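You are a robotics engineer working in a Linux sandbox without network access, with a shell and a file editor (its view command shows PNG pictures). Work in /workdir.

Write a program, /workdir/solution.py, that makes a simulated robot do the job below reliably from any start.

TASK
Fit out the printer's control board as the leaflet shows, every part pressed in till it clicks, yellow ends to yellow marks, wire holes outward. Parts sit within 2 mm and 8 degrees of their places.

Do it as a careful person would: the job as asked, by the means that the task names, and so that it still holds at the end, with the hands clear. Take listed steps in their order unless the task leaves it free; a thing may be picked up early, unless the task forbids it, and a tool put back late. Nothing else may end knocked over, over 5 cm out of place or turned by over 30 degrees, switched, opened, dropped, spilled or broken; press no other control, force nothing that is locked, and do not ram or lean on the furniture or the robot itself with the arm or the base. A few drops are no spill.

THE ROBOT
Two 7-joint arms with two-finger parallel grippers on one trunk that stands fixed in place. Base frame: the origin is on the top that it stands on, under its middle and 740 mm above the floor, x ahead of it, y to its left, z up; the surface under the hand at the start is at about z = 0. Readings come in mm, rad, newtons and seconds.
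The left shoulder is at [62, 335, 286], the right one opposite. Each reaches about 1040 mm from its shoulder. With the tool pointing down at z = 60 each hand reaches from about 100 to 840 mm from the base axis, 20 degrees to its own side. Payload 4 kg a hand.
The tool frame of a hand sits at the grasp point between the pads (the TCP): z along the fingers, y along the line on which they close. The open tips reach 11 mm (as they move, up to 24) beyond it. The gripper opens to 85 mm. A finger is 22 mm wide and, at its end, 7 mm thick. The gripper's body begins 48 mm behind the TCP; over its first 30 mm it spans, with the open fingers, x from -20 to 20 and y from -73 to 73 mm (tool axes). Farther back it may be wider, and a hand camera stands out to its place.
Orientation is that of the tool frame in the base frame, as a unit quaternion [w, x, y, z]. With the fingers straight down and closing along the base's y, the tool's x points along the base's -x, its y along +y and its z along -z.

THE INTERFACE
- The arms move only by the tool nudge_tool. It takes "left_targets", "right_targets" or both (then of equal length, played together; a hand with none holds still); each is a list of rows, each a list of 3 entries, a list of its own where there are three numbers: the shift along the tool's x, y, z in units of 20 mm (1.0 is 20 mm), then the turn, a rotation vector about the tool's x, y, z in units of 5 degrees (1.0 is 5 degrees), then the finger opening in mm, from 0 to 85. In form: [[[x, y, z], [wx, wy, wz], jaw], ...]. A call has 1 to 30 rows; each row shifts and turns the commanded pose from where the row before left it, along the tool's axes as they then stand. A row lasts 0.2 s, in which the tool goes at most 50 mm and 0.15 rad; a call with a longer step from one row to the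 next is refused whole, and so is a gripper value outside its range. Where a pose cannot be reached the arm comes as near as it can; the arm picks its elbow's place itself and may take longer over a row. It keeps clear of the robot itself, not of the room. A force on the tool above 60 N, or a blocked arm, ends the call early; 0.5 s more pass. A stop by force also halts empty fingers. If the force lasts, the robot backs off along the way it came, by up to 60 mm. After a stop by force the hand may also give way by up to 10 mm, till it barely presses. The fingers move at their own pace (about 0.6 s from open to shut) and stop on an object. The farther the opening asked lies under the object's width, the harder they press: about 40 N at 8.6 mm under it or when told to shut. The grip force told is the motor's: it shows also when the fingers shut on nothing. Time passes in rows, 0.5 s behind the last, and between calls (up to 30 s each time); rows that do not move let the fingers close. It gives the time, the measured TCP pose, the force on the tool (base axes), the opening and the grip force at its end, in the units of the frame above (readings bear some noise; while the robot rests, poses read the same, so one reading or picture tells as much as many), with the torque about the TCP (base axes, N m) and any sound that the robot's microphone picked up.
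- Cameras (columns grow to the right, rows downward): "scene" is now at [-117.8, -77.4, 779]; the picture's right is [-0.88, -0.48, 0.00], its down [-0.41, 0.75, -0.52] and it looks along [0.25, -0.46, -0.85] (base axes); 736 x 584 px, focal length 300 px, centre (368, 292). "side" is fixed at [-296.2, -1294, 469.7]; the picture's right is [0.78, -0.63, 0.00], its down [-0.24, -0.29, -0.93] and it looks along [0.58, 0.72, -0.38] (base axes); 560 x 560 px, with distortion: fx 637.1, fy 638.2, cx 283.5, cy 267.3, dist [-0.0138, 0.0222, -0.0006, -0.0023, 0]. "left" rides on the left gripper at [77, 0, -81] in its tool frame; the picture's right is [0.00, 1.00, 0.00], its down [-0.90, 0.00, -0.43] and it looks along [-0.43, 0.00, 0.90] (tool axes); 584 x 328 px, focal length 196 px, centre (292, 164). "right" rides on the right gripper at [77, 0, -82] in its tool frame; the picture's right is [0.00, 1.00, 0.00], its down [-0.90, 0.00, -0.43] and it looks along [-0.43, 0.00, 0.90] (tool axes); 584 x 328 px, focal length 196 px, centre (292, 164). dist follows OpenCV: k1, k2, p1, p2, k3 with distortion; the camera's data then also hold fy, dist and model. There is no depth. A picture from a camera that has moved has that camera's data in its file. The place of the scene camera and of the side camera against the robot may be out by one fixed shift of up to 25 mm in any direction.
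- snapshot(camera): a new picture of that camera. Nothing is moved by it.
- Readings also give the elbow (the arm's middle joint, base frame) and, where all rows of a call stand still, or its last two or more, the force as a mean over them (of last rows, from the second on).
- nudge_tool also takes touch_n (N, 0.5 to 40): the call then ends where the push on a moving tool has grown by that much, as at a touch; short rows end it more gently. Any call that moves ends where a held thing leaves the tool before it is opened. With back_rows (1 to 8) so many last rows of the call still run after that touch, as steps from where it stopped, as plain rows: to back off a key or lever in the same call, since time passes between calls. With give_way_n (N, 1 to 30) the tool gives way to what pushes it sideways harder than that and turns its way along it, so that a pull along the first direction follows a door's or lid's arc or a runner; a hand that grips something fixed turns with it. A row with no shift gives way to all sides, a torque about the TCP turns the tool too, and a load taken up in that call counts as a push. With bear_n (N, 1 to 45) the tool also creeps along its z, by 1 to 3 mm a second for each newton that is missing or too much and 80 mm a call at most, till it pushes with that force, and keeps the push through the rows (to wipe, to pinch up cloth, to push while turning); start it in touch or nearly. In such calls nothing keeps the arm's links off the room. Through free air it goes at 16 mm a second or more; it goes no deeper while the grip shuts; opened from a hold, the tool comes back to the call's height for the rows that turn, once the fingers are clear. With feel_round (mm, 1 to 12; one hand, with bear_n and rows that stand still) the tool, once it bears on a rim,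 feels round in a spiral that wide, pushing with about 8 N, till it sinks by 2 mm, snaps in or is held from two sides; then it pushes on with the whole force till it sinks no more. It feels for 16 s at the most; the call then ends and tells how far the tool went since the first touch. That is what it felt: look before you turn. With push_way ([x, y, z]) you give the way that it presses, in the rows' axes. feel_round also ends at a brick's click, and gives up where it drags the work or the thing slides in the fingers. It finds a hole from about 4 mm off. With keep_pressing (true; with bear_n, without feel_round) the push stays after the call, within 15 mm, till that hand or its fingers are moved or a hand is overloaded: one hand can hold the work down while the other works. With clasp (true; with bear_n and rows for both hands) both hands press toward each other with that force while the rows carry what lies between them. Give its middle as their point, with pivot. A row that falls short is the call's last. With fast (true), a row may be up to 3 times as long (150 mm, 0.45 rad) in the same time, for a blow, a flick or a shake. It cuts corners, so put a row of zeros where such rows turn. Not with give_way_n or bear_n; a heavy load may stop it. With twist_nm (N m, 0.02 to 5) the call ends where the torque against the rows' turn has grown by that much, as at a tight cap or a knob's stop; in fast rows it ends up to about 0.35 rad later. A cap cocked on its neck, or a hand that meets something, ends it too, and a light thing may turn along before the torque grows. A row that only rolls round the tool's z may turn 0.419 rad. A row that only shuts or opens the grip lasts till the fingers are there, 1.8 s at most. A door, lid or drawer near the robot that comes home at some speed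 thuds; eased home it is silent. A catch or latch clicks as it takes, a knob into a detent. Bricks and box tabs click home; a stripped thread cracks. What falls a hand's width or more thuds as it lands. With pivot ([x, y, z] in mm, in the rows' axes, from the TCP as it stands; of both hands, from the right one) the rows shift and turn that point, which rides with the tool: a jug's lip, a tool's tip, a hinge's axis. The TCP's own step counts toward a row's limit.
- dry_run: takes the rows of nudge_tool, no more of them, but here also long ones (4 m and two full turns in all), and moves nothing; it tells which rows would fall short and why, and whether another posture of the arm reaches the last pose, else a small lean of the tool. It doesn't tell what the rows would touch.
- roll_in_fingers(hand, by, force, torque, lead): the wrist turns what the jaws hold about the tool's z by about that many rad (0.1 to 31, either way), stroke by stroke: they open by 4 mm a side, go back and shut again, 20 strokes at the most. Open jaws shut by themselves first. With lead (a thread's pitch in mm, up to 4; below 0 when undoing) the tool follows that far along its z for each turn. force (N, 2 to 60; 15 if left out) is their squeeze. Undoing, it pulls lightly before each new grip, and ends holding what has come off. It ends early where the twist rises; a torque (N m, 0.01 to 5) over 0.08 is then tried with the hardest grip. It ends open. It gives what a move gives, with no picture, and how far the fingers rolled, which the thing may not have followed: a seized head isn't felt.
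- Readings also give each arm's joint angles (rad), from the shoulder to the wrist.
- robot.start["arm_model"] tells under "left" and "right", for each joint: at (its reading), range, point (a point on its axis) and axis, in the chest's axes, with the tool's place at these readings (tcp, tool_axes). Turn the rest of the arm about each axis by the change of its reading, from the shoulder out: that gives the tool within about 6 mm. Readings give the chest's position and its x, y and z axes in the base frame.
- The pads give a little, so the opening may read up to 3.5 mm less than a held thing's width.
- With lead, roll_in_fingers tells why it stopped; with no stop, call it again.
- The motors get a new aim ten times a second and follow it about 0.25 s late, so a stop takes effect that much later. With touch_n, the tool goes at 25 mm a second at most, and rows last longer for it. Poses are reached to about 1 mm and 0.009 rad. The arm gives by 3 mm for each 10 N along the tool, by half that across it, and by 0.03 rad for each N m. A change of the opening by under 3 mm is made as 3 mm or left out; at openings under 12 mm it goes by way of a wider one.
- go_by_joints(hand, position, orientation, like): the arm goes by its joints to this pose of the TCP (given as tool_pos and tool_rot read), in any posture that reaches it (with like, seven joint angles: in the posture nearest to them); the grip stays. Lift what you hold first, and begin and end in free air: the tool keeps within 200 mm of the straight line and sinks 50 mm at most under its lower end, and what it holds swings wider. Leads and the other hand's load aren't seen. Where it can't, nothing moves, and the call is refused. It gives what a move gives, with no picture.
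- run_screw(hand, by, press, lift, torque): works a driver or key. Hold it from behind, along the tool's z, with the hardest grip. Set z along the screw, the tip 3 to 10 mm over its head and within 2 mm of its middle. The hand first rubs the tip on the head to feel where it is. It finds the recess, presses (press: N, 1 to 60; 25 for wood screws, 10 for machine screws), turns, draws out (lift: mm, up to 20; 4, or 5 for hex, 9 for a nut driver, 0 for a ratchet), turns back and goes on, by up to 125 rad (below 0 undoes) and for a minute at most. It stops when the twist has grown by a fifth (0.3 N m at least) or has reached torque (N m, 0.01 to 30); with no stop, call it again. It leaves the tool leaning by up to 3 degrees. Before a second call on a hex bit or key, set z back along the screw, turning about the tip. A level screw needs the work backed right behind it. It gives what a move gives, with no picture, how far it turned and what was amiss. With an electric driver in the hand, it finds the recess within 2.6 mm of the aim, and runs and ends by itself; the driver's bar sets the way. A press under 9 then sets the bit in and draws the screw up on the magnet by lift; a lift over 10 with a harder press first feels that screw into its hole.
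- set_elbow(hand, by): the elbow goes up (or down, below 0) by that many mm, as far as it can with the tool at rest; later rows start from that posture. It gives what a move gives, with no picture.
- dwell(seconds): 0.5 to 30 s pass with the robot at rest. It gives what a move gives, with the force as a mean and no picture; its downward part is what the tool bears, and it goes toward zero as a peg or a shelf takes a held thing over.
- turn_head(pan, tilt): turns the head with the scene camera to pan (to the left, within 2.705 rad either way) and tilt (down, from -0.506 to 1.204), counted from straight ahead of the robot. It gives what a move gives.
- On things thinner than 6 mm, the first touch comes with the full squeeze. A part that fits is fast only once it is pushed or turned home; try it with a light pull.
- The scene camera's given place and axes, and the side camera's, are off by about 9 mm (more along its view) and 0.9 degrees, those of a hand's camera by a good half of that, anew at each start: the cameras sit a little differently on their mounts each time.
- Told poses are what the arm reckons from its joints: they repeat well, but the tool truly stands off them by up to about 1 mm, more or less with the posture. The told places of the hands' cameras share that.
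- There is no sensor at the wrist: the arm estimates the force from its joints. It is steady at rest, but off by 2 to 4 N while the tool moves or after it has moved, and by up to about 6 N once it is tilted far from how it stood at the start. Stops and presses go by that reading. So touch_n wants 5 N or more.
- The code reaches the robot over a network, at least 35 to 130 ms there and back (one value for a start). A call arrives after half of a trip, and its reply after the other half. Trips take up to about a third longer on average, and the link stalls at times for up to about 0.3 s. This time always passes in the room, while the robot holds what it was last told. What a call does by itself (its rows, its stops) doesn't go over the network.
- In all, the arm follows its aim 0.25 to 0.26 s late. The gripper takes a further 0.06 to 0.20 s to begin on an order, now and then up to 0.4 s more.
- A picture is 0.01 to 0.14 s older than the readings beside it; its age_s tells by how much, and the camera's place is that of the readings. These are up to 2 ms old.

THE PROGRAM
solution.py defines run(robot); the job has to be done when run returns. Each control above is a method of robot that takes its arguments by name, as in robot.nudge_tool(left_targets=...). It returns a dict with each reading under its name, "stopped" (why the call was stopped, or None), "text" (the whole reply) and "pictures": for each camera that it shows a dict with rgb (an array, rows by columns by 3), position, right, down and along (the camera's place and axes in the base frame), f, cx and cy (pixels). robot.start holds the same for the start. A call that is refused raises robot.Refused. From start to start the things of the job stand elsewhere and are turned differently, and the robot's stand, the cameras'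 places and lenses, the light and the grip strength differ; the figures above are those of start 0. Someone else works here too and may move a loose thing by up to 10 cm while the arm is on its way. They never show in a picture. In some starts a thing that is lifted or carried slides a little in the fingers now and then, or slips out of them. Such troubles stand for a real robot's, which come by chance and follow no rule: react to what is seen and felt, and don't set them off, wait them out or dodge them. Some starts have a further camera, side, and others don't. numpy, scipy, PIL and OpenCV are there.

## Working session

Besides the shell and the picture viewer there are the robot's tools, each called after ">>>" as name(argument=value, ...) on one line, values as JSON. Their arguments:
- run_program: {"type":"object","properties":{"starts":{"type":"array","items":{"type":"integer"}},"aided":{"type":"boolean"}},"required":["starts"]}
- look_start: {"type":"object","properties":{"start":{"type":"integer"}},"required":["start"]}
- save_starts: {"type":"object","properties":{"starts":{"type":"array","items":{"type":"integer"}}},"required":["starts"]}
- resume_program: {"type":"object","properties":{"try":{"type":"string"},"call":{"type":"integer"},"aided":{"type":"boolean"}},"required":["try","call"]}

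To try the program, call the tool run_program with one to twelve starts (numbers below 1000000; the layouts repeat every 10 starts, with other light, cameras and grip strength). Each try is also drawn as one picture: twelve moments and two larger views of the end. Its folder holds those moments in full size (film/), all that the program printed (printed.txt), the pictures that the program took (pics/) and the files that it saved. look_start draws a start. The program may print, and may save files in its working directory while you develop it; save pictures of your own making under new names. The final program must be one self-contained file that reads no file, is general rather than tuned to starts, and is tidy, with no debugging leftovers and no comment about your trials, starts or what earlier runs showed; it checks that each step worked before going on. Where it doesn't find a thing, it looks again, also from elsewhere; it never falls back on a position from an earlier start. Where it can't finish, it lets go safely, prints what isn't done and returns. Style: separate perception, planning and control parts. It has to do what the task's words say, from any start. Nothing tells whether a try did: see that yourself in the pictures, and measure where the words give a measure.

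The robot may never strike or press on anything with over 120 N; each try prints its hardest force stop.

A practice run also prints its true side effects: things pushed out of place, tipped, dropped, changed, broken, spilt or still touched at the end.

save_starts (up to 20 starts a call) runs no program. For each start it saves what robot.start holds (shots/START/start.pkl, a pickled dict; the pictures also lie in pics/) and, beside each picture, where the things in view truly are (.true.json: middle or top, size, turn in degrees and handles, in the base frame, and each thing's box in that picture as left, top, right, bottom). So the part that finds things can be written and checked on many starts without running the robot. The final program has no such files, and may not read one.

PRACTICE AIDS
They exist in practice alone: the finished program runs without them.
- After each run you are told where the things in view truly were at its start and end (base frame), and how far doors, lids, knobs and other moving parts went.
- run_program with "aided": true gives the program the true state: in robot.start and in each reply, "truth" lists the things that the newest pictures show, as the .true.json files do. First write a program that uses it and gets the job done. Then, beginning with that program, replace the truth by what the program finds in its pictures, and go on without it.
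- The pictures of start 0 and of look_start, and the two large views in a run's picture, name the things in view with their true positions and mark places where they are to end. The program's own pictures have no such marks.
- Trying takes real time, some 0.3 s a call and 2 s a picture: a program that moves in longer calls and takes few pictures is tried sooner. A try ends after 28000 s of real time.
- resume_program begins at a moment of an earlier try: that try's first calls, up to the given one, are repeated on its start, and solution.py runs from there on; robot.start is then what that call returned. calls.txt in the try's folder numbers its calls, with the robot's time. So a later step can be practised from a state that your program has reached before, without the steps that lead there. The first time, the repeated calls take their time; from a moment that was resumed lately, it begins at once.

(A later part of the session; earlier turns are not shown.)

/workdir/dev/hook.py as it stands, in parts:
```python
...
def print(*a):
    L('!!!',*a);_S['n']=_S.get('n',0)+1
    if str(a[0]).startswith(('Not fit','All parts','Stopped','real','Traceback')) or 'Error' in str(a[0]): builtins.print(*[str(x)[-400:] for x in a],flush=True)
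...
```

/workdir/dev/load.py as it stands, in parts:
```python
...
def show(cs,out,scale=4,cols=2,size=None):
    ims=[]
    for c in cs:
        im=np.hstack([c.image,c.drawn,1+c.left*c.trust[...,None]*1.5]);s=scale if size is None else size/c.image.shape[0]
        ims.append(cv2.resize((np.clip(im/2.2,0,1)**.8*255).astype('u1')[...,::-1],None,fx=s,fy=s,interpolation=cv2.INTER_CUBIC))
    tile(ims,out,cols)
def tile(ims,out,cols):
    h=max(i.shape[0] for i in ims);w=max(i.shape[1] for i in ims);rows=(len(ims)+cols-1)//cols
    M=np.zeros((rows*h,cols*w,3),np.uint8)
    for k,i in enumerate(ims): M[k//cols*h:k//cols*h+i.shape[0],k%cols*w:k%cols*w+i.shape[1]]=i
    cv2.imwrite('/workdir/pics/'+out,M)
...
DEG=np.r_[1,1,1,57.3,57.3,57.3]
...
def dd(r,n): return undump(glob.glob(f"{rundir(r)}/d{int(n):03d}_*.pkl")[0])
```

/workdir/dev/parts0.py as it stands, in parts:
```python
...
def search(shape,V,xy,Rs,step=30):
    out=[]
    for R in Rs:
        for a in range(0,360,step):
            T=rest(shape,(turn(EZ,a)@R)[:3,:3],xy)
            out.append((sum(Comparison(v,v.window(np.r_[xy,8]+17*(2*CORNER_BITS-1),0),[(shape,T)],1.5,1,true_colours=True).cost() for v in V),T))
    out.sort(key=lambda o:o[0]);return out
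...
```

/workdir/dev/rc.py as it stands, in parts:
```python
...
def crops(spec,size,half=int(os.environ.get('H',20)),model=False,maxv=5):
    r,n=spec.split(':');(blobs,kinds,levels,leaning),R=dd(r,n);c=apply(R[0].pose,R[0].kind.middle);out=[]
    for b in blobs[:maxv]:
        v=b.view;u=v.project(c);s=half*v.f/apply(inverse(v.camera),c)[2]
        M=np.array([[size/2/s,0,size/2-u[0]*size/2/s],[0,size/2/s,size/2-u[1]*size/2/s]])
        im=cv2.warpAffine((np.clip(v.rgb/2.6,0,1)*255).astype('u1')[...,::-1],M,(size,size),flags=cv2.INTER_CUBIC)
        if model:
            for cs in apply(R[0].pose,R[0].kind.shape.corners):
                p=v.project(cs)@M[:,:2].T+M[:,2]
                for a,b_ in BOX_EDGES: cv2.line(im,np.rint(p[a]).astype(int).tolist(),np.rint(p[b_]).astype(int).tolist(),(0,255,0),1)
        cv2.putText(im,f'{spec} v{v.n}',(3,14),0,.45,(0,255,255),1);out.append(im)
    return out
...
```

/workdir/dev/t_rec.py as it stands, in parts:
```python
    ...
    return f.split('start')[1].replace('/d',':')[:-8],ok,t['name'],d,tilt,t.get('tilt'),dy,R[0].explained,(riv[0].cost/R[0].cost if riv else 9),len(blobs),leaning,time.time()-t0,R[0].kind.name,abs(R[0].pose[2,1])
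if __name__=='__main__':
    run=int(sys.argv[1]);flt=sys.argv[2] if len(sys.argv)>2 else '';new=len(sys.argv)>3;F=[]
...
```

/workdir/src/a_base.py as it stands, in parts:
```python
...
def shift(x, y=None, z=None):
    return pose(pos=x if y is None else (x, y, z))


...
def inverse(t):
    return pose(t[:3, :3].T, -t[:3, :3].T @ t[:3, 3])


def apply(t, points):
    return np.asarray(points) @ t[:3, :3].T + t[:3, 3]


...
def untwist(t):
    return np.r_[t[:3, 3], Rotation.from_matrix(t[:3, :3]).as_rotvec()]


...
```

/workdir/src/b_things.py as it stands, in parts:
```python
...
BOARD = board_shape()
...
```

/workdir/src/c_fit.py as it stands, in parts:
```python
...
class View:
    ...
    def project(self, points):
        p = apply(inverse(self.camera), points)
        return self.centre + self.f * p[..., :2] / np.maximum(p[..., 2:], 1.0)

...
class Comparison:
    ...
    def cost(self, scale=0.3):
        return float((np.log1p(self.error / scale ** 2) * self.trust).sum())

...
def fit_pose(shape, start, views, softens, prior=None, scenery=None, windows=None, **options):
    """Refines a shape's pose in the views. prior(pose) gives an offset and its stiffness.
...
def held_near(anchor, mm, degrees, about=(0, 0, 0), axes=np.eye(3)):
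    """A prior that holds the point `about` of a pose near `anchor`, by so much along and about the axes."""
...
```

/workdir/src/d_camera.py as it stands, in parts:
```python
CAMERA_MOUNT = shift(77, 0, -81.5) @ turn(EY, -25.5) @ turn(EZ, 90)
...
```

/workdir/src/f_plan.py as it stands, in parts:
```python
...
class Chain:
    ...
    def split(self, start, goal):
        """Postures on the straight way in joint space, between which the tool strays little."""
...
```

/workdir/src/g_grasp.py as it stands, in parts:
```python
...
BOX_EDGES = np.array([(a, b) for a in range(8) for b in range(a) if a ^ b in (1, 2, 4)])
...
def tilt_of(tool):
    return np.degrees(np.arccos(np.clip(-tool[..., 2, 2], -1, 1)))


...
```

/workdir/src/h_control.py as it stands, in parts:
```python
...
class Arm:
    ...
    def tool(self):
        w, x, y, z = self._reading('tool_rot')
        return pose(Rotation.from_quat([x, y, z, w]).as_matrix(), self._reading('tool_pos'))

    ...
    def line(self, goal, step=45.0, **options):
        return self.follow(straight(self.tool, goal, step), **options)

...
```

```bash
cd /workdir/dev; cat > slides.py <<'E'
from load import *
import sys,re
run=int(sys.argv[1]);thr=float(sys.argv[2]);N=0
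num=lambda s:np.array(re.findall(r'-?[\d.]+',s),float)
for d in sorted(glob.glob(f'/workdir/runs/{run:03d}_*')):
    s=d.split('start')[1];moves=[]
    for l in open(d+'/log.txt'):
        if l.startswith(' MOVE d'):
            m=re.search(r'd(\d+)_plan (.*?) \[.*?\] (\w)\w+ (h\d) tilt (\S+)',l);moves.append(dict(t=f'{s} {m[1]} {m[2][:12]} {m[3]} {m[4]} {m[5]}',h=[],c=None,p=False,e=''))
        elif not moves: continue
        elif l.startswith('  CONF') and 'TRUE' in l and not moves[-1]['h']: moves[-1]['c']=num(re.search(r' d\[(.*?)\]',l)[1])
        elif l.startswith('  PRESS'): moves[-1]['p']=True
        elif l.startswith('  HAND') and 'TRUE' in l and not moves[-1]['p']:
            moves[-1]['h'].append((l.split()[1][1:4],num(re.search(r'\[(.*?)\]',l)[1]),num(re.search(r' d\[(.*?)\]',l)[1]),l.split('yaw')[1].strip()))
        elif l.startswith('!!!') and 'lost' in l: moves[-1]['e']='LOST'+' after press'*moves[-1]['p']
    for m in moves:
        N+=bool(m['h'])
        if m['e'] or m['h'] and m['c'] is not None and max(np.linalg.norm(h[2]) for h in m['h'])>thr:
            print(m['t'],'conf',m['c'],m['e'])
            for h in m['h']: print('      ',h[0],'true',h[2],h[3],' read',h[1].round(1))
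print(N)
E
python3 slides.py 17 2.6 | cut -c1-130 | head -150
```

```text
10 019 Y stepper dr r h2 0>0 conf [-0.4 -0.  -1. ] 
       022 true [-0.4  0.3 -0.2] 25.0 tilt100  read [-1.1 -0.2  1.5 -0.4 -1.4  0.8]
       023 true [-2.5  1.3 -1.6] -16.0 tilt99  read [ 1.8 -0.   2.1 -0.6 -1.2 -0.3]
10 053 Z1 stepper d r h0 68>32 conf [ 1.2 -0.2 -1. ] 
       056 true [ 1.3  0.1 -0.4] 180.0 tilt100  read [-0.1  0.   1.   0.   4.1  0.1]
       058 true [-0.1  3.3 -1. ] -90.0 tilt4  read [ 0.2  0.1 -0.1 -0.1  0.5  0.1]
       060 true [-0.   3.4 -0.7] -90.0 tilt4  read [ 0.2 -0.3  1.   0.3  1.2 -0.5]
10 075 Z2 stepper d l h0 52>48 conf [ 0.4 -0.4 -0.3] LOST
       078 true [-0.  -0.1 -0.3] -16.0 tilt100  read [-0.5 -0.   2.2  0.   3.4 -0.2]
10 178 10A 10 A fus l h0 47>40 conf [-0.  -0.6  0.9] LOST after press
       181 true [-0.1 -0.1 -0.2] -73.0 tilt87  read [-1.1 -0.3  1.8  0.4 -9.7 -0.6]
       183 true [-0.3 -0.3  0.1] 90.0 tilt2  read [ 0.9 -0.1 -1.1  0.6 -3.1 -0.6]
       185 true [-0.2 -0.4 -0.6] 90.0 tilt2  read [ 0.2 -0.2  0.4  0.1 -1.4 -0.1]
10 191 RELAY relay r h0 48>42 conf [-2.6 -0.8 -2.2] 
       194 true [-2.8 -0.7 -2.8] 5.0 tilt90  read [  1.2  -0.3  -1.6  -0.3 -12.6  -0.1]
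       195 true [-0.4 -4.3 -5.7] 90.0 tilt2  read [ -7.5  -0.2   8.7  -0.2 -12.9   0.1]
10 221 FAN narrow t r h0 39>52 conf [-2.6  0.1 -0.1] 
       224 true [-2.6 -0.4 -0.1] -43.0 tilt90  read [-0.9 -0.1  1.5  0.1 -2.9 -0.2]
       226 true [0.  0.  2.8] -90.0 tilt1  read [-0.  -1.   0.8  0.2 -2.6  0.5]
       228 true [-0.2  0.7  2.7] -90.0 tilt1  read [-0.2 -0.4  1.6 -0.1 -1.1  0.3]
11 005 X stepper dr r h2 28>52 conf [ 2.1 -0.2  1. ] 
       008 true [ 1.6 -0.5  0.7] -20.0 tilt180  read [ 0.1 -0.   0.1 -0.8 10.3  0.5]
       009 true [0.3 0.8 2.5] -148.0 tilt100  read [-0.4 -0.1  0.7 -0.2 -1.1  0.2]
11 211 RELAY relay r h1 8>8 conf [-2.3  0.5  1.4] 
       214 true [-2.5 -0.2  1.8] 92.0 tilt0  read [ 1.5 -0.1 -0.5 -0.2  4.6  0.5]
       216 true [ 1.6 -0.1  1.8] -90.0 tilt0  read [ 1.7 -0.3 -1.8  0.3  1.  -0.5]
       218 true [ 1.4 -0.2  1.6] -90.0 tilt0  read [ 0.7 -0.9 -1.5  0.2 -1.6 -0.4]
12 007 X stepper dr r h0 32>68 conf [ 1.5 -0.3 -1.2] LOST after press
       010 true [ 1.3  0.7 -0.2] -7.0 tilt100  read [-4.6  0.4  4.1  0.  -1.3 -0.3]
       012 true [-0.7  0.  -1.3] -91.0 tilt2  read [ 1.4  0.4 -2.2  0.1  1.6 -0.3]
       014 true [-0.4  0.1 -2.2] -91.0 tilt3  read [ 0.2  0.  -1.2 -0.1  0.8  0.1]
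12 033 Y stepper dr r h2 32>48 conf [ 0.4  2.6 -0. ] 
       036 true [0.6 2.7 0.6] -90.0 tilt179  read [ 0.2  0.  -0.9  0.6 -3.8 -0.2]
       037 true [ 0.5 -0.5  2. ] -1.0 tilt100  read [ 0.5  0.1 -1.4  0.4  0.5 -0.4]
12 137 RELAY relay r h0 52>38 conf [ 1.   3.8 -2.4] 
       140 true [ 0.6  4.1 -2.6] 71.0 tilt90  read [ -2.3  -0.    3.    0.3 -21.7  -0.6]
       141 true [-1.8 -0.7  2.5] 0.0 tilt179  read [ 1.   0.4 -2.1  0.3  7.2 -0. ]
12 147 RELAY relay r h0 50>40 conf [4.  0.4 3.7] 
       150 true [3.9 0.5 3.1] 0.0 tilt180  read [-3.7  0.1  3.6 -0.1 -4.4  0.2]
       152 true [0.3 4.  3.6] 159.0 tilt90  read [ 1.   0.1 -3.  -0.   0.7  0.2]
       154 true [0.2 4.1 3.4] 162.0 tilt90  read [-3.1 -0.1 -5.5 -0.   1.4 -0. ]
12 162 RELAY relay r h1 22>22 conf [-0.1  2.7  4.2] 
       165 true [0.4 0.9 3.2] 0.0 tilt180  read [-8.2 -0.3 10.5 -0.3  3.   0.2]
       166 true [-0.3  1.6  3.6] 0.0 tilt180  read [-9.2 -0.3 11.9 -0.2  2.   0.1]
12 168 RELAY relay r h1 70>20 conf [0.3 4.9 3.2] 
       171 true [-0.1  2.   2.3] 0.0 tilt180  read [ -1.9  -0.2   2.1   0.4 -21.   -0.4]
       173 true [4.2 0.6 1.7] 90.0 tilt90  read [-5.3  0.1 -5.2  0.  15.3 -0. ]
       175 true [3.9 0.7 1.5] 90.0 tilt90  read [-8.6 -0.4 -8.6  0.3 -2.6 -0.2]
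12 186 RELAY relay r h1 66>24 conf [-1.1 -0.5  1.5] 
       189 true [-1.3 -0.5  1.8] 90.0 tilt90  read [ 0.2  0.   4.7  0.  -5.2 -0.1]
       191 true [3.4 0.4 0.2] 90.0 tilt1  read [-1.7  0.1 -1.  -0.1 -1.   0.1]
       193 true [3.  0.2 1.2] 89.0 tilt1  read [-0.9  0.  -4.9 -0.  31.3 -0.1]
12 210 FAN narrow t r h0 38>52 conf [-3.7 -0.9  0. ] 
       213 true [-3.1  0.1  0.2] -20.0 tilt90  read [-0.7 -0.   1.   0.  -0.3 -0.2]
       215 true [ 0.9 -0.7  3.1] -90.0 tilt1  read [-1.7 -0.1  2.5  0.1 -2.7 -0.2]
       217 true [ 0.6 -0.8  3.2] -90.0 tilt1  read [-1.6 -0.1  2.5  0.1 -2.5 -0.3]
12 268 FANS fan bri r h0 0>0 conf [ 1.2 -0.1  0.3] LOST
13 038 Z1 stepper d r h0 60>40 conf [-0.6 -0.3 -0.3] LOST after press
       041 true [0.7 0.6 1.1] 64.0 tilt100  read [ 0.5  0.7  2.2 -0.7  1.8  1.3]
       043 true [ 0.8  0.4 -1.3] -89.0 tilt2  read [ 0.   0.6  3.  -0.5  0.8  0.7]
       045 true [-0.3  1.1 -1.6] -89.0 tilt3  read [ 1.4  0.3  1.4 -0.1  3.6  0.2]
13 084 Z1 stepper d r h0 45>24 conf [ 0.6 -0.4 -7.4] 
       087 true [-18.9  -0.6  -2.2] -174.0 tilt50  read [ 8.5  0.  -4.7  0.1 22.5  0.1]
       089 true [-0.2 -9.  16.8] 90.0 tilt119  read [ 1.   0.   0.5 -0.   3.3  0. ]
       091 true [ 0.  -9.  16.6] 90.0 tilt119  read [ 1.3  0.   0.8  0.   3.5 -0. ]
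13 220 RELAY relay r h0 32>58 conf [ 1.1  8.9 -4. ] 
       223 true [-0.3  2.5 -2.9] -19.0 tilt90  read [-2.4 -0.  -1.6 -0.   3.5  0. ]
       224 true [-2.2  0.8  2.6] -29.0 tilt179  read [ -2.4  -0.    4.   -0.2 -13.6   0.3]
13 226 RELAY relay r h0 54>36 conf [-3.   1.7  4.4] 
       229 true [-2.7  1.1  4.2] -28.0 tilt180  read [-0.7 -0.   0.8 -0.1  0.2  0.3]
       231 true [-0.3  4.8  3.7] -29.0 tilt90  read [-1.5  0.   0.6 -0.2  8.4  0.2]
       233 true [-0.1  4.2  4.3] 34.0 tilt90  read [-10.    0.    8.3  -0.2   0.4   0.1]
13 242 RELAY relay r h0 48>42 conf [-0.4  0.7  1.5] 
       245 true [-1.6  0.6  1.8] -30.0 tilt180  read [-6.4 -0.1  6.4 -0.2 -2.1 -0.1]
       246 true [ 0.2 -2.1  1.7] -164.0 tilt90  read [-5.4  0.6  5.9 -0.   4.3  0.8]
14 061 FANS fan bri r h2 17>18 conf [-0.3  0.4  2.4] 
       064 true [-0.9  0.3  2.8] 75.0 tilt90  read [ 0.7 -0.9 -0.3 -0.1  1.1  0.1]
       065 true [0.3 0.6 2.7] -30.0 tilt91  read [-0.2 -2.2  0.2  0.4  0.4  0.5]
14 163 RELAY relay r h0 51>38 conf [ 3.2 -2.7 -1.8] 
       166 true [ 2.7 -3.2 -2.3] -165.0 tilt90  read [  0.5   0.1  -1.1  -0.6 -19.6   1.1]
       167 true [ 1.4 -0.1  4.4] 165.0 tilt179  read [-1.5 -0.   1.  -0.4 -3.2  0. ]
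14 190 RELAY relay r h0 44>46 conf [-3.6  0.9 -1.3] 
       193 true [-3.5  1.3 -0.8] 88.0 tilt90  read [-1.5 -0.  -0.9 -0.2  0.6  0. ]
       194 true [-0.4  1.3  3.7] -89.0 tilt179  read [-0.6 -0.1  0.4 -0.4 -1.6  0.5]
14 247 HOT END narr r h0 2>2 conf [-0.6 -0.1  1.8] 
       250 true [-2.5 -0.   2.7] 11.0 tilt91  read [ 3.5  0.  -3.2  0.2  6.8 -0.3]
       251 true [ 0.1 -2.1  2.6] 103.0 tilt91  read [-0.2 -0.2  1.7  0.  -3.  -0.3]
14 277 POWER wide t r h1 50>40 conf [-0.5  0.6  1.7] 
       280 true [ 0.4 -0.3  2.8] -121.0 tilt90  read [ 1.4 -0.  -0.8  0.   0.4 -0. ]
       282 true [ 2.7 -0.9 -0.3] -89.0 tilt1  read [-0.7 -0.1  2.4 -0.6  1.4  0.7]
       284 true [ 3.3 -0.2  0.4] -89.0 tilt1  read [ 0.1 -0.   1.3 -0.2  1.2  0.3]
15 166 RELAY relay r h0 0>0 conf [-5.   0.4 -0.8] 
       169 true [-6.1  0.5 -1. ] 153.0 tilt90  read [ 2.1 -0.4 -0.6 -0.3  3.9 -0.3]
       170 true [ 2.4 -5.7 -1.4] -172.0 tilt90  read [ 1.  -0.6  1.4 -0.5  4.3  0.3]
15 195 RELAY relay r h0 49>42 conf [ 1.9 -3.7 -0.7] 
       198 true [ 1.  -3.6 -1.7] -146.0 tilt90  read [  0.6  -0.1  -0.8  -0.5 -20.4   0.5]
       199 true [-0.4  0.7  4.8] -30.0 tilt179  read [  8.4  -0.3 -14.5   0.1 -16.2  -0.4]
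15 209 RELAY relay r h0 44>46 conf [ 3.2 -2.2 -0.9] 
       212 true [ 3.6 -1.7 -1.5] -73.0 tilt90  read [ -1.1  -0.1   1.2  -0.1 -16.    0.1]
       213 true [ 0.8 -0.7  4. ] 135.0 tilt180  read [ -4.1   0.5   5.5  -0.2 -11.6   0.4]
15 215 RELAY relay r h0 50>40 conf [ 2.9 -4.3  5. ] 
       218 true [ 3.5 -4.1  5.4] 133.0 tilt179  read [-1.5  0.3 -0.4 -0.1 -9.6  0.2]
       220 true [-0.4 -5.1  4.7] 18.0 tilt89  read [-2.6 -0.4  0.5  0.5 -3.9 -0.6]
       222 true [ 0.4 -4.6  5. ] 5.0 tilt90  read [ 3.6 -0.4 -0.4 -0.2 -9.1  0.2]
16 092 Z1 stepper d r h2 28>28 conf [-3.3 -7.6 -1.2] 
       095 true [-2.8 -3.  -0.1] 42.0 tilt179  read [-4.4  0.9  0.6 -0.1 -4.  -0. ]
       096 true [-3.3 -1.2  0.1] 13.0 tilt179  read [ -6.9   0.2   5.1   0.1 -19.3   0.2]
17 005 X stepper dr r h0 60>40 conf [ 1.4 -3.8  0.7] 
       008 true [ 1.5 -1.5  1.7] 85.0 tilt101  read [ 2.2 -0.3  1.3  0.3  2.1 -0.5]
       010 true [-1.   2.5 -0.2] -90.0 tilt1  read [ 2.2  0.8  0.6 -0.   7.2  0.6]
       012 true [-1.   2.3 -0.8] -90.0 tilt1  read [ 0.3  0.7  0.4 -0.4 -7.4  0.7]
17 040 Z1 stepper d r h2 32>48 conf [-0.3  2.6  1. ] 
       043 true [-1.   2.9  0.9] -75.0 tilt180  read [-0.2 -0.   0.2  0.8 -0.5 -0. ]
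       044 true [3.3 1.5 1.9] 14.0 tilt100  read [ 0.1  0.1 -0.6  0.3  1.1  0.2]
17 056 Z1 stepper d r h0 69>32 conf [-0.9  1.1 -0.4] 
       059 true [-0.8  2.  -0.1] -58.0 tilt100  read [-0.2 -0.5  1.4  0.5  1.1 -0.6]
       061 true [-1.4  1.9  1.5] -91.0 tilt3  read [ 1.7 -0.3 -1.  -0.2 -1.2  0.1]
       063 true [-1.2  1.4  1.8] -91.0 tilt3  read [ 0.7 -0.5 -1.3  0.3 -7.6 -0.4]
17 071 Z2 stepper d r h0 68>32 conf [-2.3 -1.9  0.9] 
       074 true [-3.  -0.7  2. ] 11.0 tilt100  read [ 0.8 -0.3 -0.6  0.2  2.5 -0.4]
       076 true [-0.6  2.3  2.2] -90.0 tilt2  read [ 0.7 -0.2 -0.8  0.2 -2.4 -0.2]
       078 true [-1.2  1.9  1.8] -90.0 tilt2  read [ 1.7 -0.1 -1.5  0.1  1.1 -0.1]
17 089 E extruder d l h0 56>44 conf [ 0.  -0.9  0.8] 
       092 true [ 0.6 -0.4  1.8] 114.0 tilt99  read [  3.9   0.2   5.    0.  -12.   -0. ]
       093 true [-1.3  4.6 -0.4] -75.0 tilt1  read [ 1.1  0.3 -1.4 -0.1 -2.2  0.4]
17 110 20A 20 A fus r h0 1>1 conf [ 1.1 -2.1  1.3] 
       113 true [ 1.2 -2.8  1.3] 94.0 tilt87  read [ 0.3  0.1 -0.9  0.1  5.5 -0.2]
       114 true [ 1.5 -1.1  1.2] 78.0 tilt88  read [-0.1  0.1 -0.4  0.4  5.9 -0.6]
17 119 20A 20 A fus r h0 55>32 conf [-0.1 -4.4  2. ] 
       122 true [-0.4 -4.1  2. ] 77.0 tilt87  read [-0.9  0.  -0.4 -0.   7.  -0.1]
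       124 true [-0.9  1.9  3.3] 90.0 tilt0  read [-1.8  0.   0.7  0.2  5.7 -0.2]
       126 true [-1.1  1.1  3.5] 90.0 tilt1  read [-0.7  0.  -0.2  0.3  9.1 -0.3]
17 130 15A 15 A fus l h0 3>3 conf [0.2 0.2 1.7] 
       133 true [-0.7 -0.3  1.2] 176.0 tilt87  read [ 1.6  0.4 -1.   0.2 -0.7 -0.1]
       134 true [0.5 2.6 0.2] 20.0 tilt88  read [ 0.8  0.5 -0.6  0.4  3.7 -0.3]
17 137 15A 15 A fus r h0 55>32 conf [-0.1 -1.2  2.7] 
       140 true [-0. -1.  3.] 70.0 tilt87  read [-1.1 -0.   2.5 -0.1  1.7  0.1]
       142 true [-0.8  0.7  1.6] 90.0 tilt0  read [-0.   0.1  0.3 -0.1  1.1  0.1]
       144 true [-0.5  0.5  1.4] 90.0 tilt1  read [-0.7 -0.   1.8 -0.3  3.   0.3]
17 171 RADIO radio  l h2 12>12 conf [-2.3  1.2  0.6] 
       174 true [-3.1  2.4  0.3] -31.0 tilt0  read [ 0.6  0.7  1.4  0.8 -1.  -0.4]
       176 true [0.5 4.1 0.8] -90.0 tilt0  read [ 0.7  0.3  1.5  0.8  0.3 -0.1]
       178 true [0.9 4.4 0. ] -90.0 tilt0  read [ 3.1  0.4 -1.8  0.5  2.7  0.4]
17 180 FAN narrow t r h0 22>68 conf [-1.  -0.6  1.7] 
       183 true [-1.2 -1.4  1.3] 175.0 tilt90  read [-1.9  0.2  0.   0.1  1.1  0.1]
       185 true [ 1.  -2.6 -2.5] -90.0 tilt0  read [-2.3 -0.2  1.  -0.  -5.6  0.3]
       187 true [ 0.9 -3.2 -2.6] -90.0 tilt0  read [-2.6 -0.3  2.4 -0.1 -2.2  0. ]
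17 191 HOT END narr r h0 42>48 conf [-0.8  0.3  1.6] 
       194 true [-1.2 -0.2  1.4] -2.0 tilt90  read [-1.6  0.1  2.2  0.1 -2.7 -0.1]
       196 true [-1.3  1.4  2. ] 90.0 tilt1  read [ 0.3  0.2 -1.   0.1  0.1  0. ]
```

```bash
cd /workdir/dev; cat > hv.py <<'E'
# hv.py run.start:n,... size half -> crops for HAND/CONF/SEAT dumps with the expected (green) and read (red) model, truth centre (yellow)
from load import *
import sys
def crop_at(v,c,size,half):
    u=v.project(c);s=half*v.f/apply(inverse(v.camera),c)[2]
    M=np.array([[size/2/s,0,size/2-u[0]*size/2/s],[0,size/2/s,size/2-u[1]*size/2/s]])
    im=cv2.warpAffine((np.clip(v.rgb/2.4,0,1)**.8*255).astype('u1')[...,::-1],M,(size,size),flags=cv2.INTER_CUBIC)
    return im,lambda P:np.rint(v.project(P)@M[:,:2].T+M[:,2]).astype(int)
def wire(im,px,shape,at,col):
    for cs,lo,hi in zip(apply(at,shape.corners),shape.low,shape.high):
        if np.prod(hi-lo)<8: continue
        p=px(cs)
        for a,b in BOX_EDGES: cv2.line(im,p[a].tolist(),p[b].tolist(),col,1)
def item(spec,size,half,lines=True):
    r,n=spec.split(':');a,R=dd(r,n);kind=a[0]
    if len(a)==5: v=a[3];e=v.tool@a[2];g=v.tool@R.pose
    else: v=a[2];e=a[1];g=R.pose
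    c=apply(e,kind.middle);im,px=crop_at(v,c,size,half)
    if lines: wire(im,px,kind.shape,e,(0,255,0))
    if lines and os.environ.get('R'): wire(im,px,kind.shape,g,(0,0,255))
    if v.truth:
        t=min(v.truth,key=lambda t:np.linalg.norm(np.array(t['centre'])-c));cv2.circle(im,px(np.array(t['centre'],float)).tolist(),4,(0,255,255),-1);cv2.circle(im,px(c).tolist(),3,(0,255,0),-1)
        d=(np.array(t['centre'])-c)@v.tool[:3,:3];cv2.putText(im,'tool d '+str(d.round(1)),(3,size-6),0,.45,(0,255,255),1)
    cv2.putText(im,f'{spec} v{v.n}',(3,14),0,.45,(0,255,255),1);return im
if __name__=='__main__':
    S=[];r=None
    for s in sys.argv[1].split(','):
        if ':' in s: r=s.split(':')[0]
        else: s=r+':'+s
        S.append(s)
    tile([item(s,int(sys.argv[2]),float(sys.argv[3]),not os.environ.get('N')) for s in S],'m.png',int(sys.argv[4]) if len(sys.argv)>4 else 5)
E
python3 hv.py 17.10:54,55,56,58,60,17.17:6,7,8,10,12,17.17:120,121,122,124,126,17.12:211,212,213,215,217 300 25
```

```text
(no output)
```

View /workdir/pics/m.png

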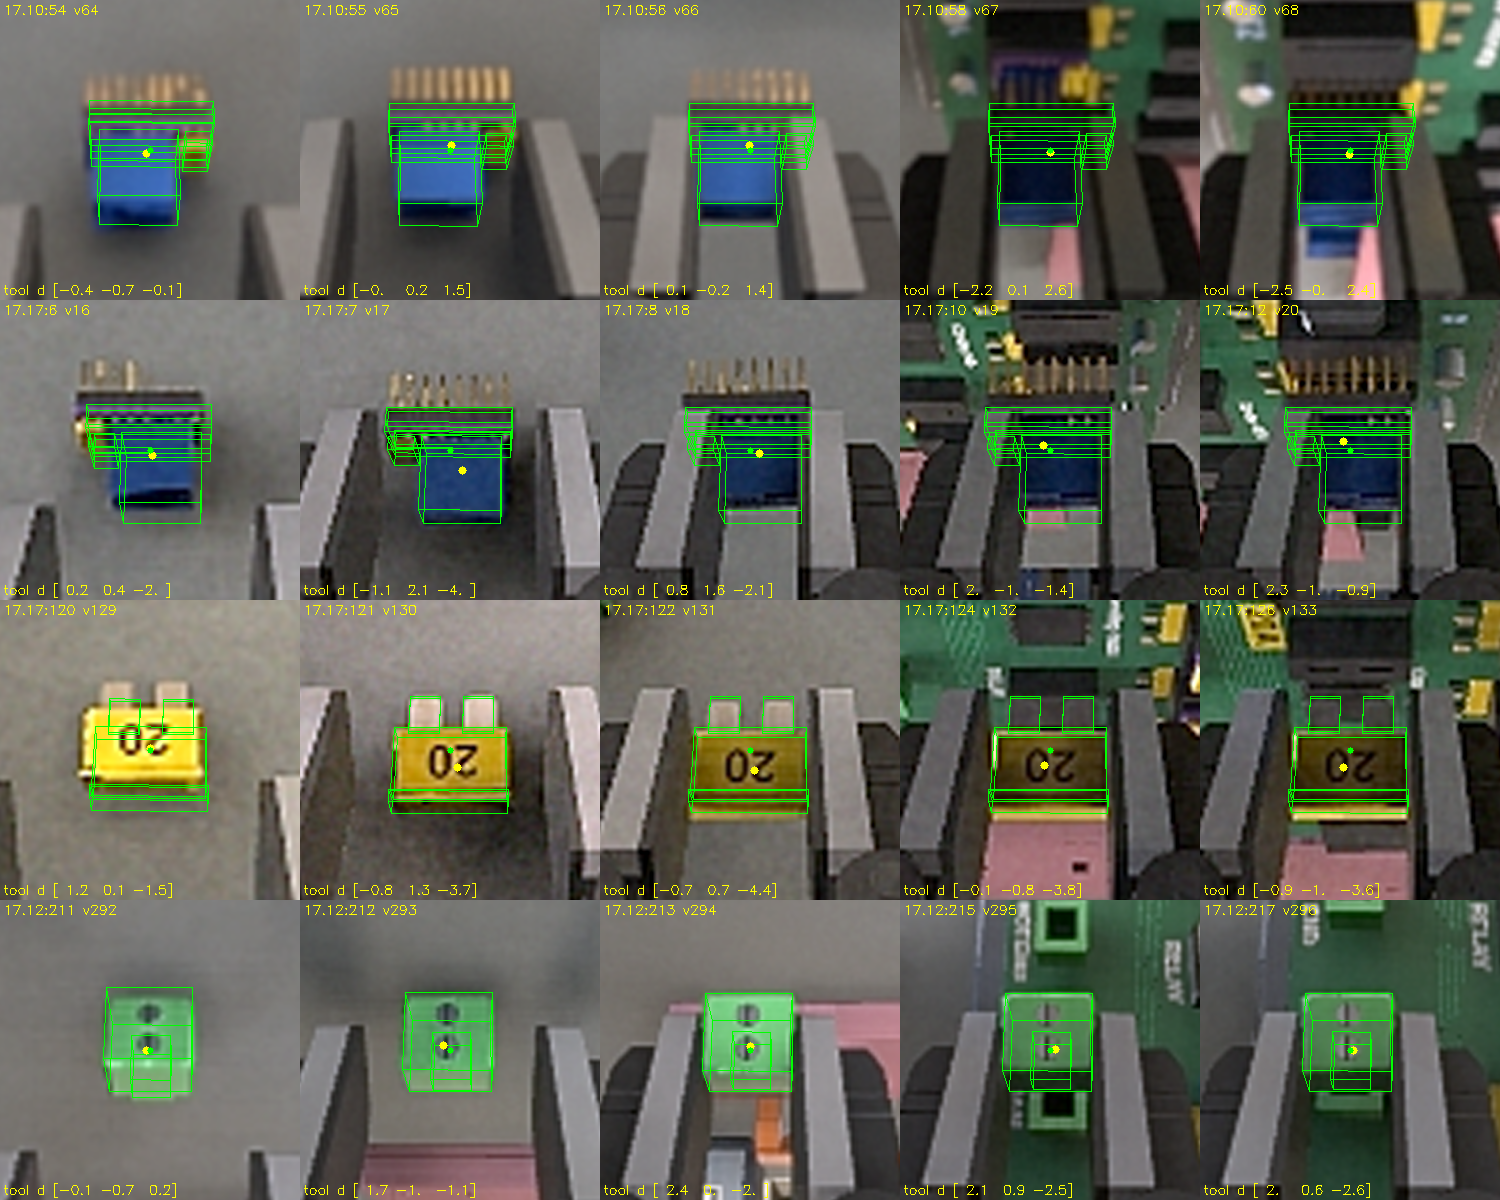

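```bash
cd /workdir/dev; cat > cal1.py <<'E'
from load import *
import sys
BT={0:(245,-480),1:(195,-530),5:(195,-530),6:(195,-530),2:(245,-280)}
def btrue(s): return shift(*BT.get(s%10,(245,-180)),25.6)
if __name__=='__main__':
  for spec in sys.argv[1].split(','):
    r,n=spec.split(':');(views,board,doubt),(mount,b,blur)=dd(r,n);B=btrue(int(r.split('.')[1]));print(spec,untwist(inverse(CAMERA_MOUNT)@mount)*DEG,untwist(inverse(B)@b)*DEG,blur);cs=[]
    for v in views:
        v=replace(v,camera=v.tool@mount,blur=blur)
        at,info,c=fit_pose(BOARD,b,[v],[3,1.5,.7,0,0],held_near(b,15,(3,3,3)));cs+=c
        e=untwist(inverse(b)@at);sd=np.sqrt(np.diag(np.linalg.inv(info)))
        print(v.n,'cam',(v.camera[:3,3]-b[:3,3]).round(0),'az',np.degrees(np.arctan2(v.tool[1,0],v.tool[0,0])).round(),'tilt',tilt_of(v.tool).round(),'res',e*DEG,'sd',sd*DEG,'cost',round(c[0].cost()/c[0].trust.sum(),2))
    show(cs,'m.png',size=230,cols=2)
E
python3 cal1.py 17.14:2,17.12:2,17.16:2,17.17:2
```

```text
17.14:2 [ 1.2  -4.97 -1.56  0.64 -0.36  0.07] [-0.09 -0.1   0.    0.09 -0.05 -0.08] 0.6Traceback (most recent call last):
  File "/workdir/dev/cal1.py", line 12, in <module>
    print(v.n,'cam',(v.camera[:3,3]-b[:3,3]).round(0),'az',np.degrees(np.arctan2(v.tool[1,0],v.tool[0,0])).round(),'tilt',tilt_of(v.tool).round(),'res',e*DEG,'sd',sd*DEG,'cost',round(c[0].cost()/c[0].trust.sum(),2))
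          ^^^
AttributeError: 'View' object has no attribute 'n'
```

View /workdir/pics/m.png

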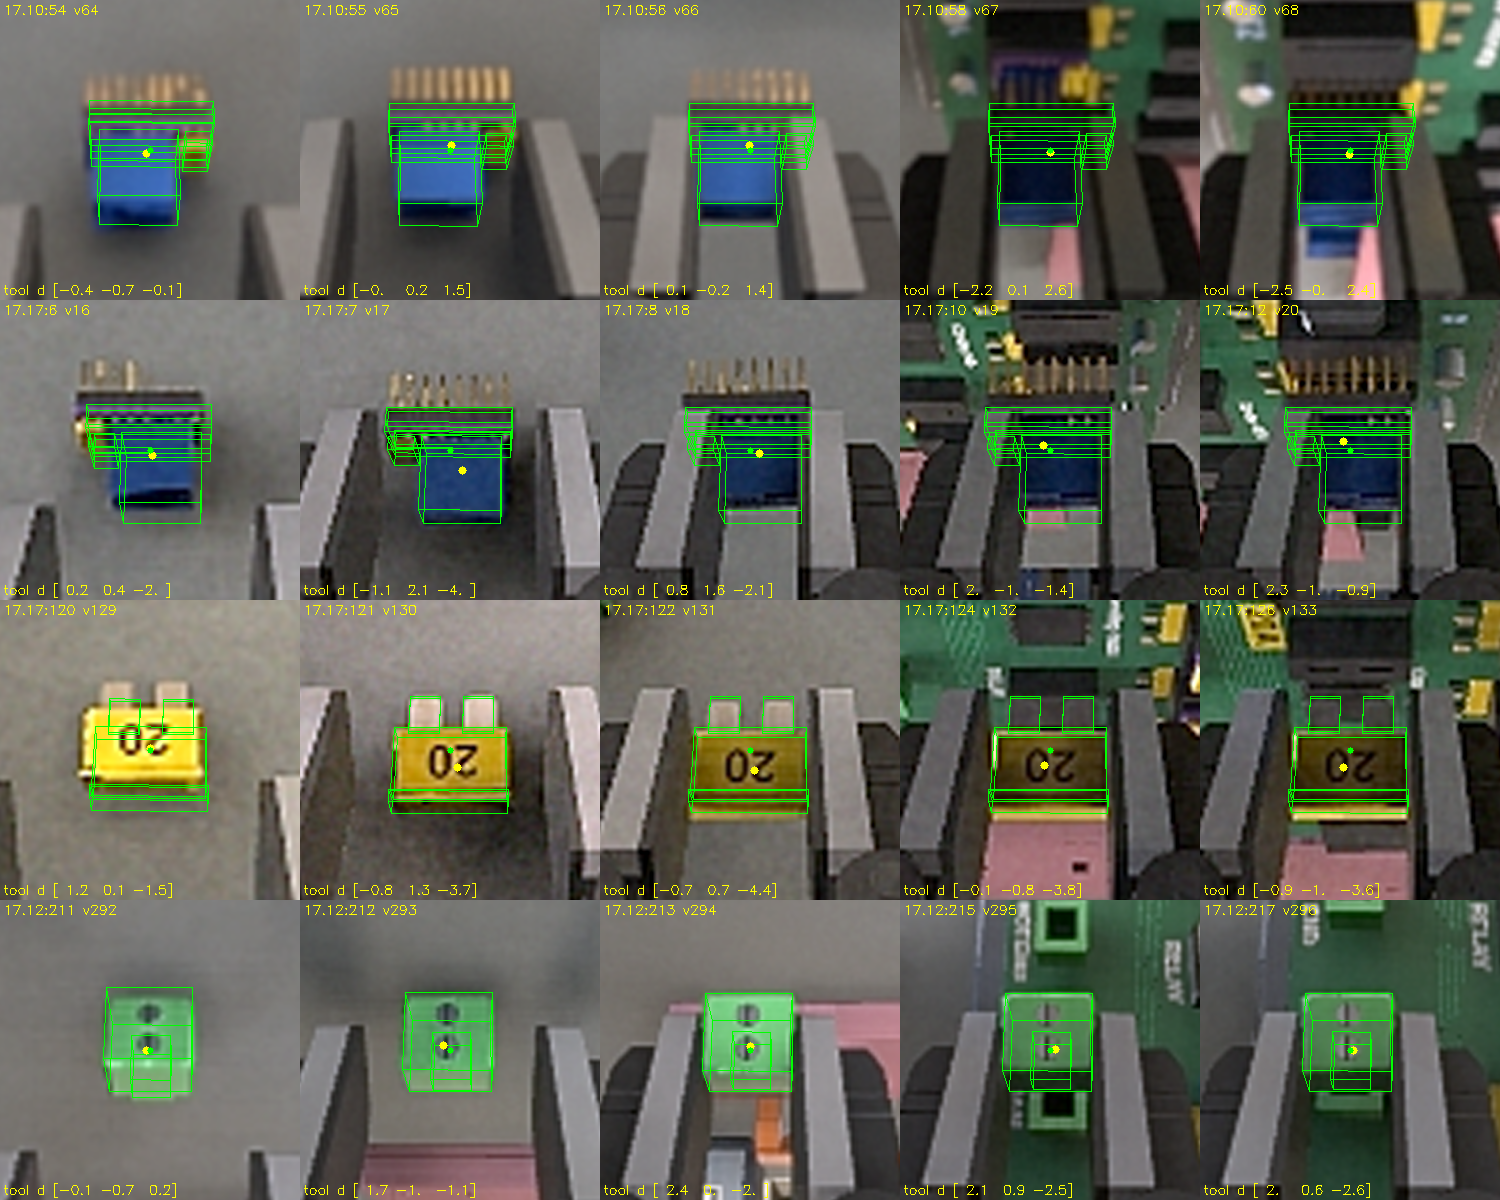

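```bash
cd /workdir/dev; sed -i 's/v=replace(v,camera=v.tool@mount,blur=blur)/v.camera,v.blur=v.tool@mount,blur/' cal1.py; python3 cal1.py 17.14:2,17.12:2,17.16:2,17.17:2; python3 cal1.py 17.16:2,17.17:2 >/dev/null
```

```text
17.14:2 [ 1.2  -4.97 -1.56  0.64 -0.36  0.07] [-0.09 -0.1   0.    0.09 -0.05 -0.08] 0.6
7 cam [ 21.  -5. 183.] az -30.0 tilt 0.0 res [ 0.39  0.14 -0.16 -0.13  0.14 -0.03] sd [0.01 0.01 0.04 0.04 0.06 0.01] cost 0.06
8 cam [ 44.  82. 162.] az 60.0 tilt 20.0 res [-0.02 -0.08 -0.24  0.08  0.19 -0.05] sd [0.02 0.02 0.04 0.03 0.05 0.02] cost 0.07
9 cam [-93.  62. 205.] az 150.0 tilt 20.0 res [ 0.16 -0.19  0.17  0.16 -0.19  0.03] sd [0.03 0.02 0.06 0.05 0.05 0.02] cost 0.13
10 cam [ -2. 120. 147.] az -90.0 tilt 45.0 res [-0.23  0.01  0.15  0.02  0.01 -0.  ] sd [0.02 0.03 0.04 0.03 0.04 0.02] cost 0.07
11 cam [-30.  57. 175.] az -60.0 tilt 25.0 res [-0.09  0.19 -0.02 -0.03 -0.1   0.08] sd [0.01 0.02 0.04 0.04 0.05 0.01] cost 0.07
12 cam [ -70. -111.  268.] az -120.0 tilt 20.0 res [-0.2  -0.13  0.28 -0.2  -0.19 -0.06] sd [0.04 0.08 0.16 0.09 0.11 0.03] cost 0.14
17.12:2 [ 4.41 -1.63  6.41  0.45 -0.79 -0.23] [-0.35 -0.34  1.23  0.01 -0.01  0.02] 0.45
7 cam [-34.  54. 176.] az -60.0 tilt 26.0 res [ 0.21 -0.01  0.34 -0.13 -0.13 -0.02] sd [0.01 0.01 0.04 0.04 0.05 0.01] cost 0.07
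8 cam [ 42.  72. 168.] az 60.0 tilt 20.0 res [ 0.02 -0.2   0.06  0.07  0.15  0.01] sd [0.02 0.02 0.04 0.03 0.05 0.02] cost 0.09
9 cam [-20.   8. 184.] az -180.0 tilt 0.0 res [ 0.39  0.05  0.02  0.04 -0.27  0.  ] sd [0.01 0.01 0.03 0.04 0.05 0.01] cost 0.12
10 cam [   5. -107.  145.] az 90.0 tilt 45.0 res [ 0.    0.2   0.03 -0.09 -0.    0.  ] sd [0.01 0.03 0.04 0.02 0.03 0.01] cost 0.12
11 cam [-46.  94. 210.] az 120.0 tilt 20.0 res [-0.39  0.2   0.03  0.27  0.13 -0.03] sd [0.02 0.03 0.06 0.04 0.06 0.02] cost 0.16
12 cam [ 99.   1. 209.] az -0.0 tilt 20.0 res [-0.28 -0.2  -0.22 -0.13  0.24  0.05] sd [0.04 0.02 0.08 0.06 0.06 0.03] cost 0.1
17.16:2 [ 10.58 -11.31  -2.18  -1.99   1.09  -1.53] [-0.28 -8.67  1.64  0.25  0.05  1.96] 0.45
6 cam [-17.  -5. 197.] az -120.0 tilt 0.0 res [-0.41 -1.81  7.11  8.38 -9.21 -0.1 ] sd [0.04 0.04 0.08 0.11 0.14 0.03] cost 0.32
7 cam [ 82. -38. 175.] az -30.0 tilt 20.0 res [ 5.17 -1.87 13.6   0.68  1.24 -0.47] sd [0.02 0.01 0.03 0.03 0.04 0.01] cost 0.11
8 cam [ 63.  91. 176.] az 60.0 tilt 20.0 res [ 0.65 -2.33 -0.9  -1.49 -1.27  1.34] sd [0.06 0.05 0.1  0.07 0.12 0.04] cost 0.32
9 cam [-13.  42. 197.] az 150.0 tilt 0.0 res [ 0.37 -2.81 -8.85  0.89 -3.51 -0.22] sd [0.03 0.04 0.1  0.08 0.13 0.03] cost 0.33
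10 cam [ 19. -89. 166.] az 90.0 tilt 45.0 res [ 7.55 -1.34 13.7  -1.83 -1.23 -1.15] sd [0.01 0.02 0.04 0.03 0.04 0.01] cost 0.14
11 cam [-128.    7.  204.] az 0.0 tilt 45.0 res [-10.2    1.64  13.25  -1.42   1.32  -1.15] sd [0.04 0.02 0.05 0.04 0.04 0.02] cost 0.18
17.17:2 [ 5.89  1.88 -0.44 -0.71 -0.03 -0.07] [ 0.81  0.82 -1.14  0.    0.02  0.46] 0.45
7 cam [-30.  45. 178.] az -60.0 tilt 26.0 res [-0.09  0.1  -0.24  0.08  0.18  0.  ] sd [0.01 0.01 0.04 0.04 0.05 0.01] cost 0.13
8 cam [ 30.   0. 235.] az 30.0 tilt 0.0 res [-0.02  0.01  0.2  -0.02  0.12  0.01] sd [0.02 0.02 0.07 0.06 0.09 0.02] cost 0.16
9 cam [-40.  85. 214.] az 120.0 tilt 20.0 res [-0.04  0.38 -0.06  0.21  0.01  0.  ] sd [0.02 0.03 0.06 0.05 0.07 0.02] cost 0.25
10 cam [-24. -17. 304.] az -150.0 tilt 0.0 res [ 0.34 -0.06 -0.09 -0.03 -0.41 -0.03] sd [0.03 0.03 0.13 0.13 0.17 0.02] cost 0.16
11 cam [   1. -108.  213.] az -90.0 tilt 20.0 res [ 0.12 -0.46  0.19 -0.18 -0.17 -0.01] sd [0.02 0.04 0.09 0.06 0.07 0.02] cost 0.15
12 cam [ 91. -62. 213.] az -30.0 tilt 20.0 res [-0.25 -0.04  0.02 -0.1   0.    0.01] sd [0.04 0.03 0.07 0.05 0.06 0.02] cost 0.17
```

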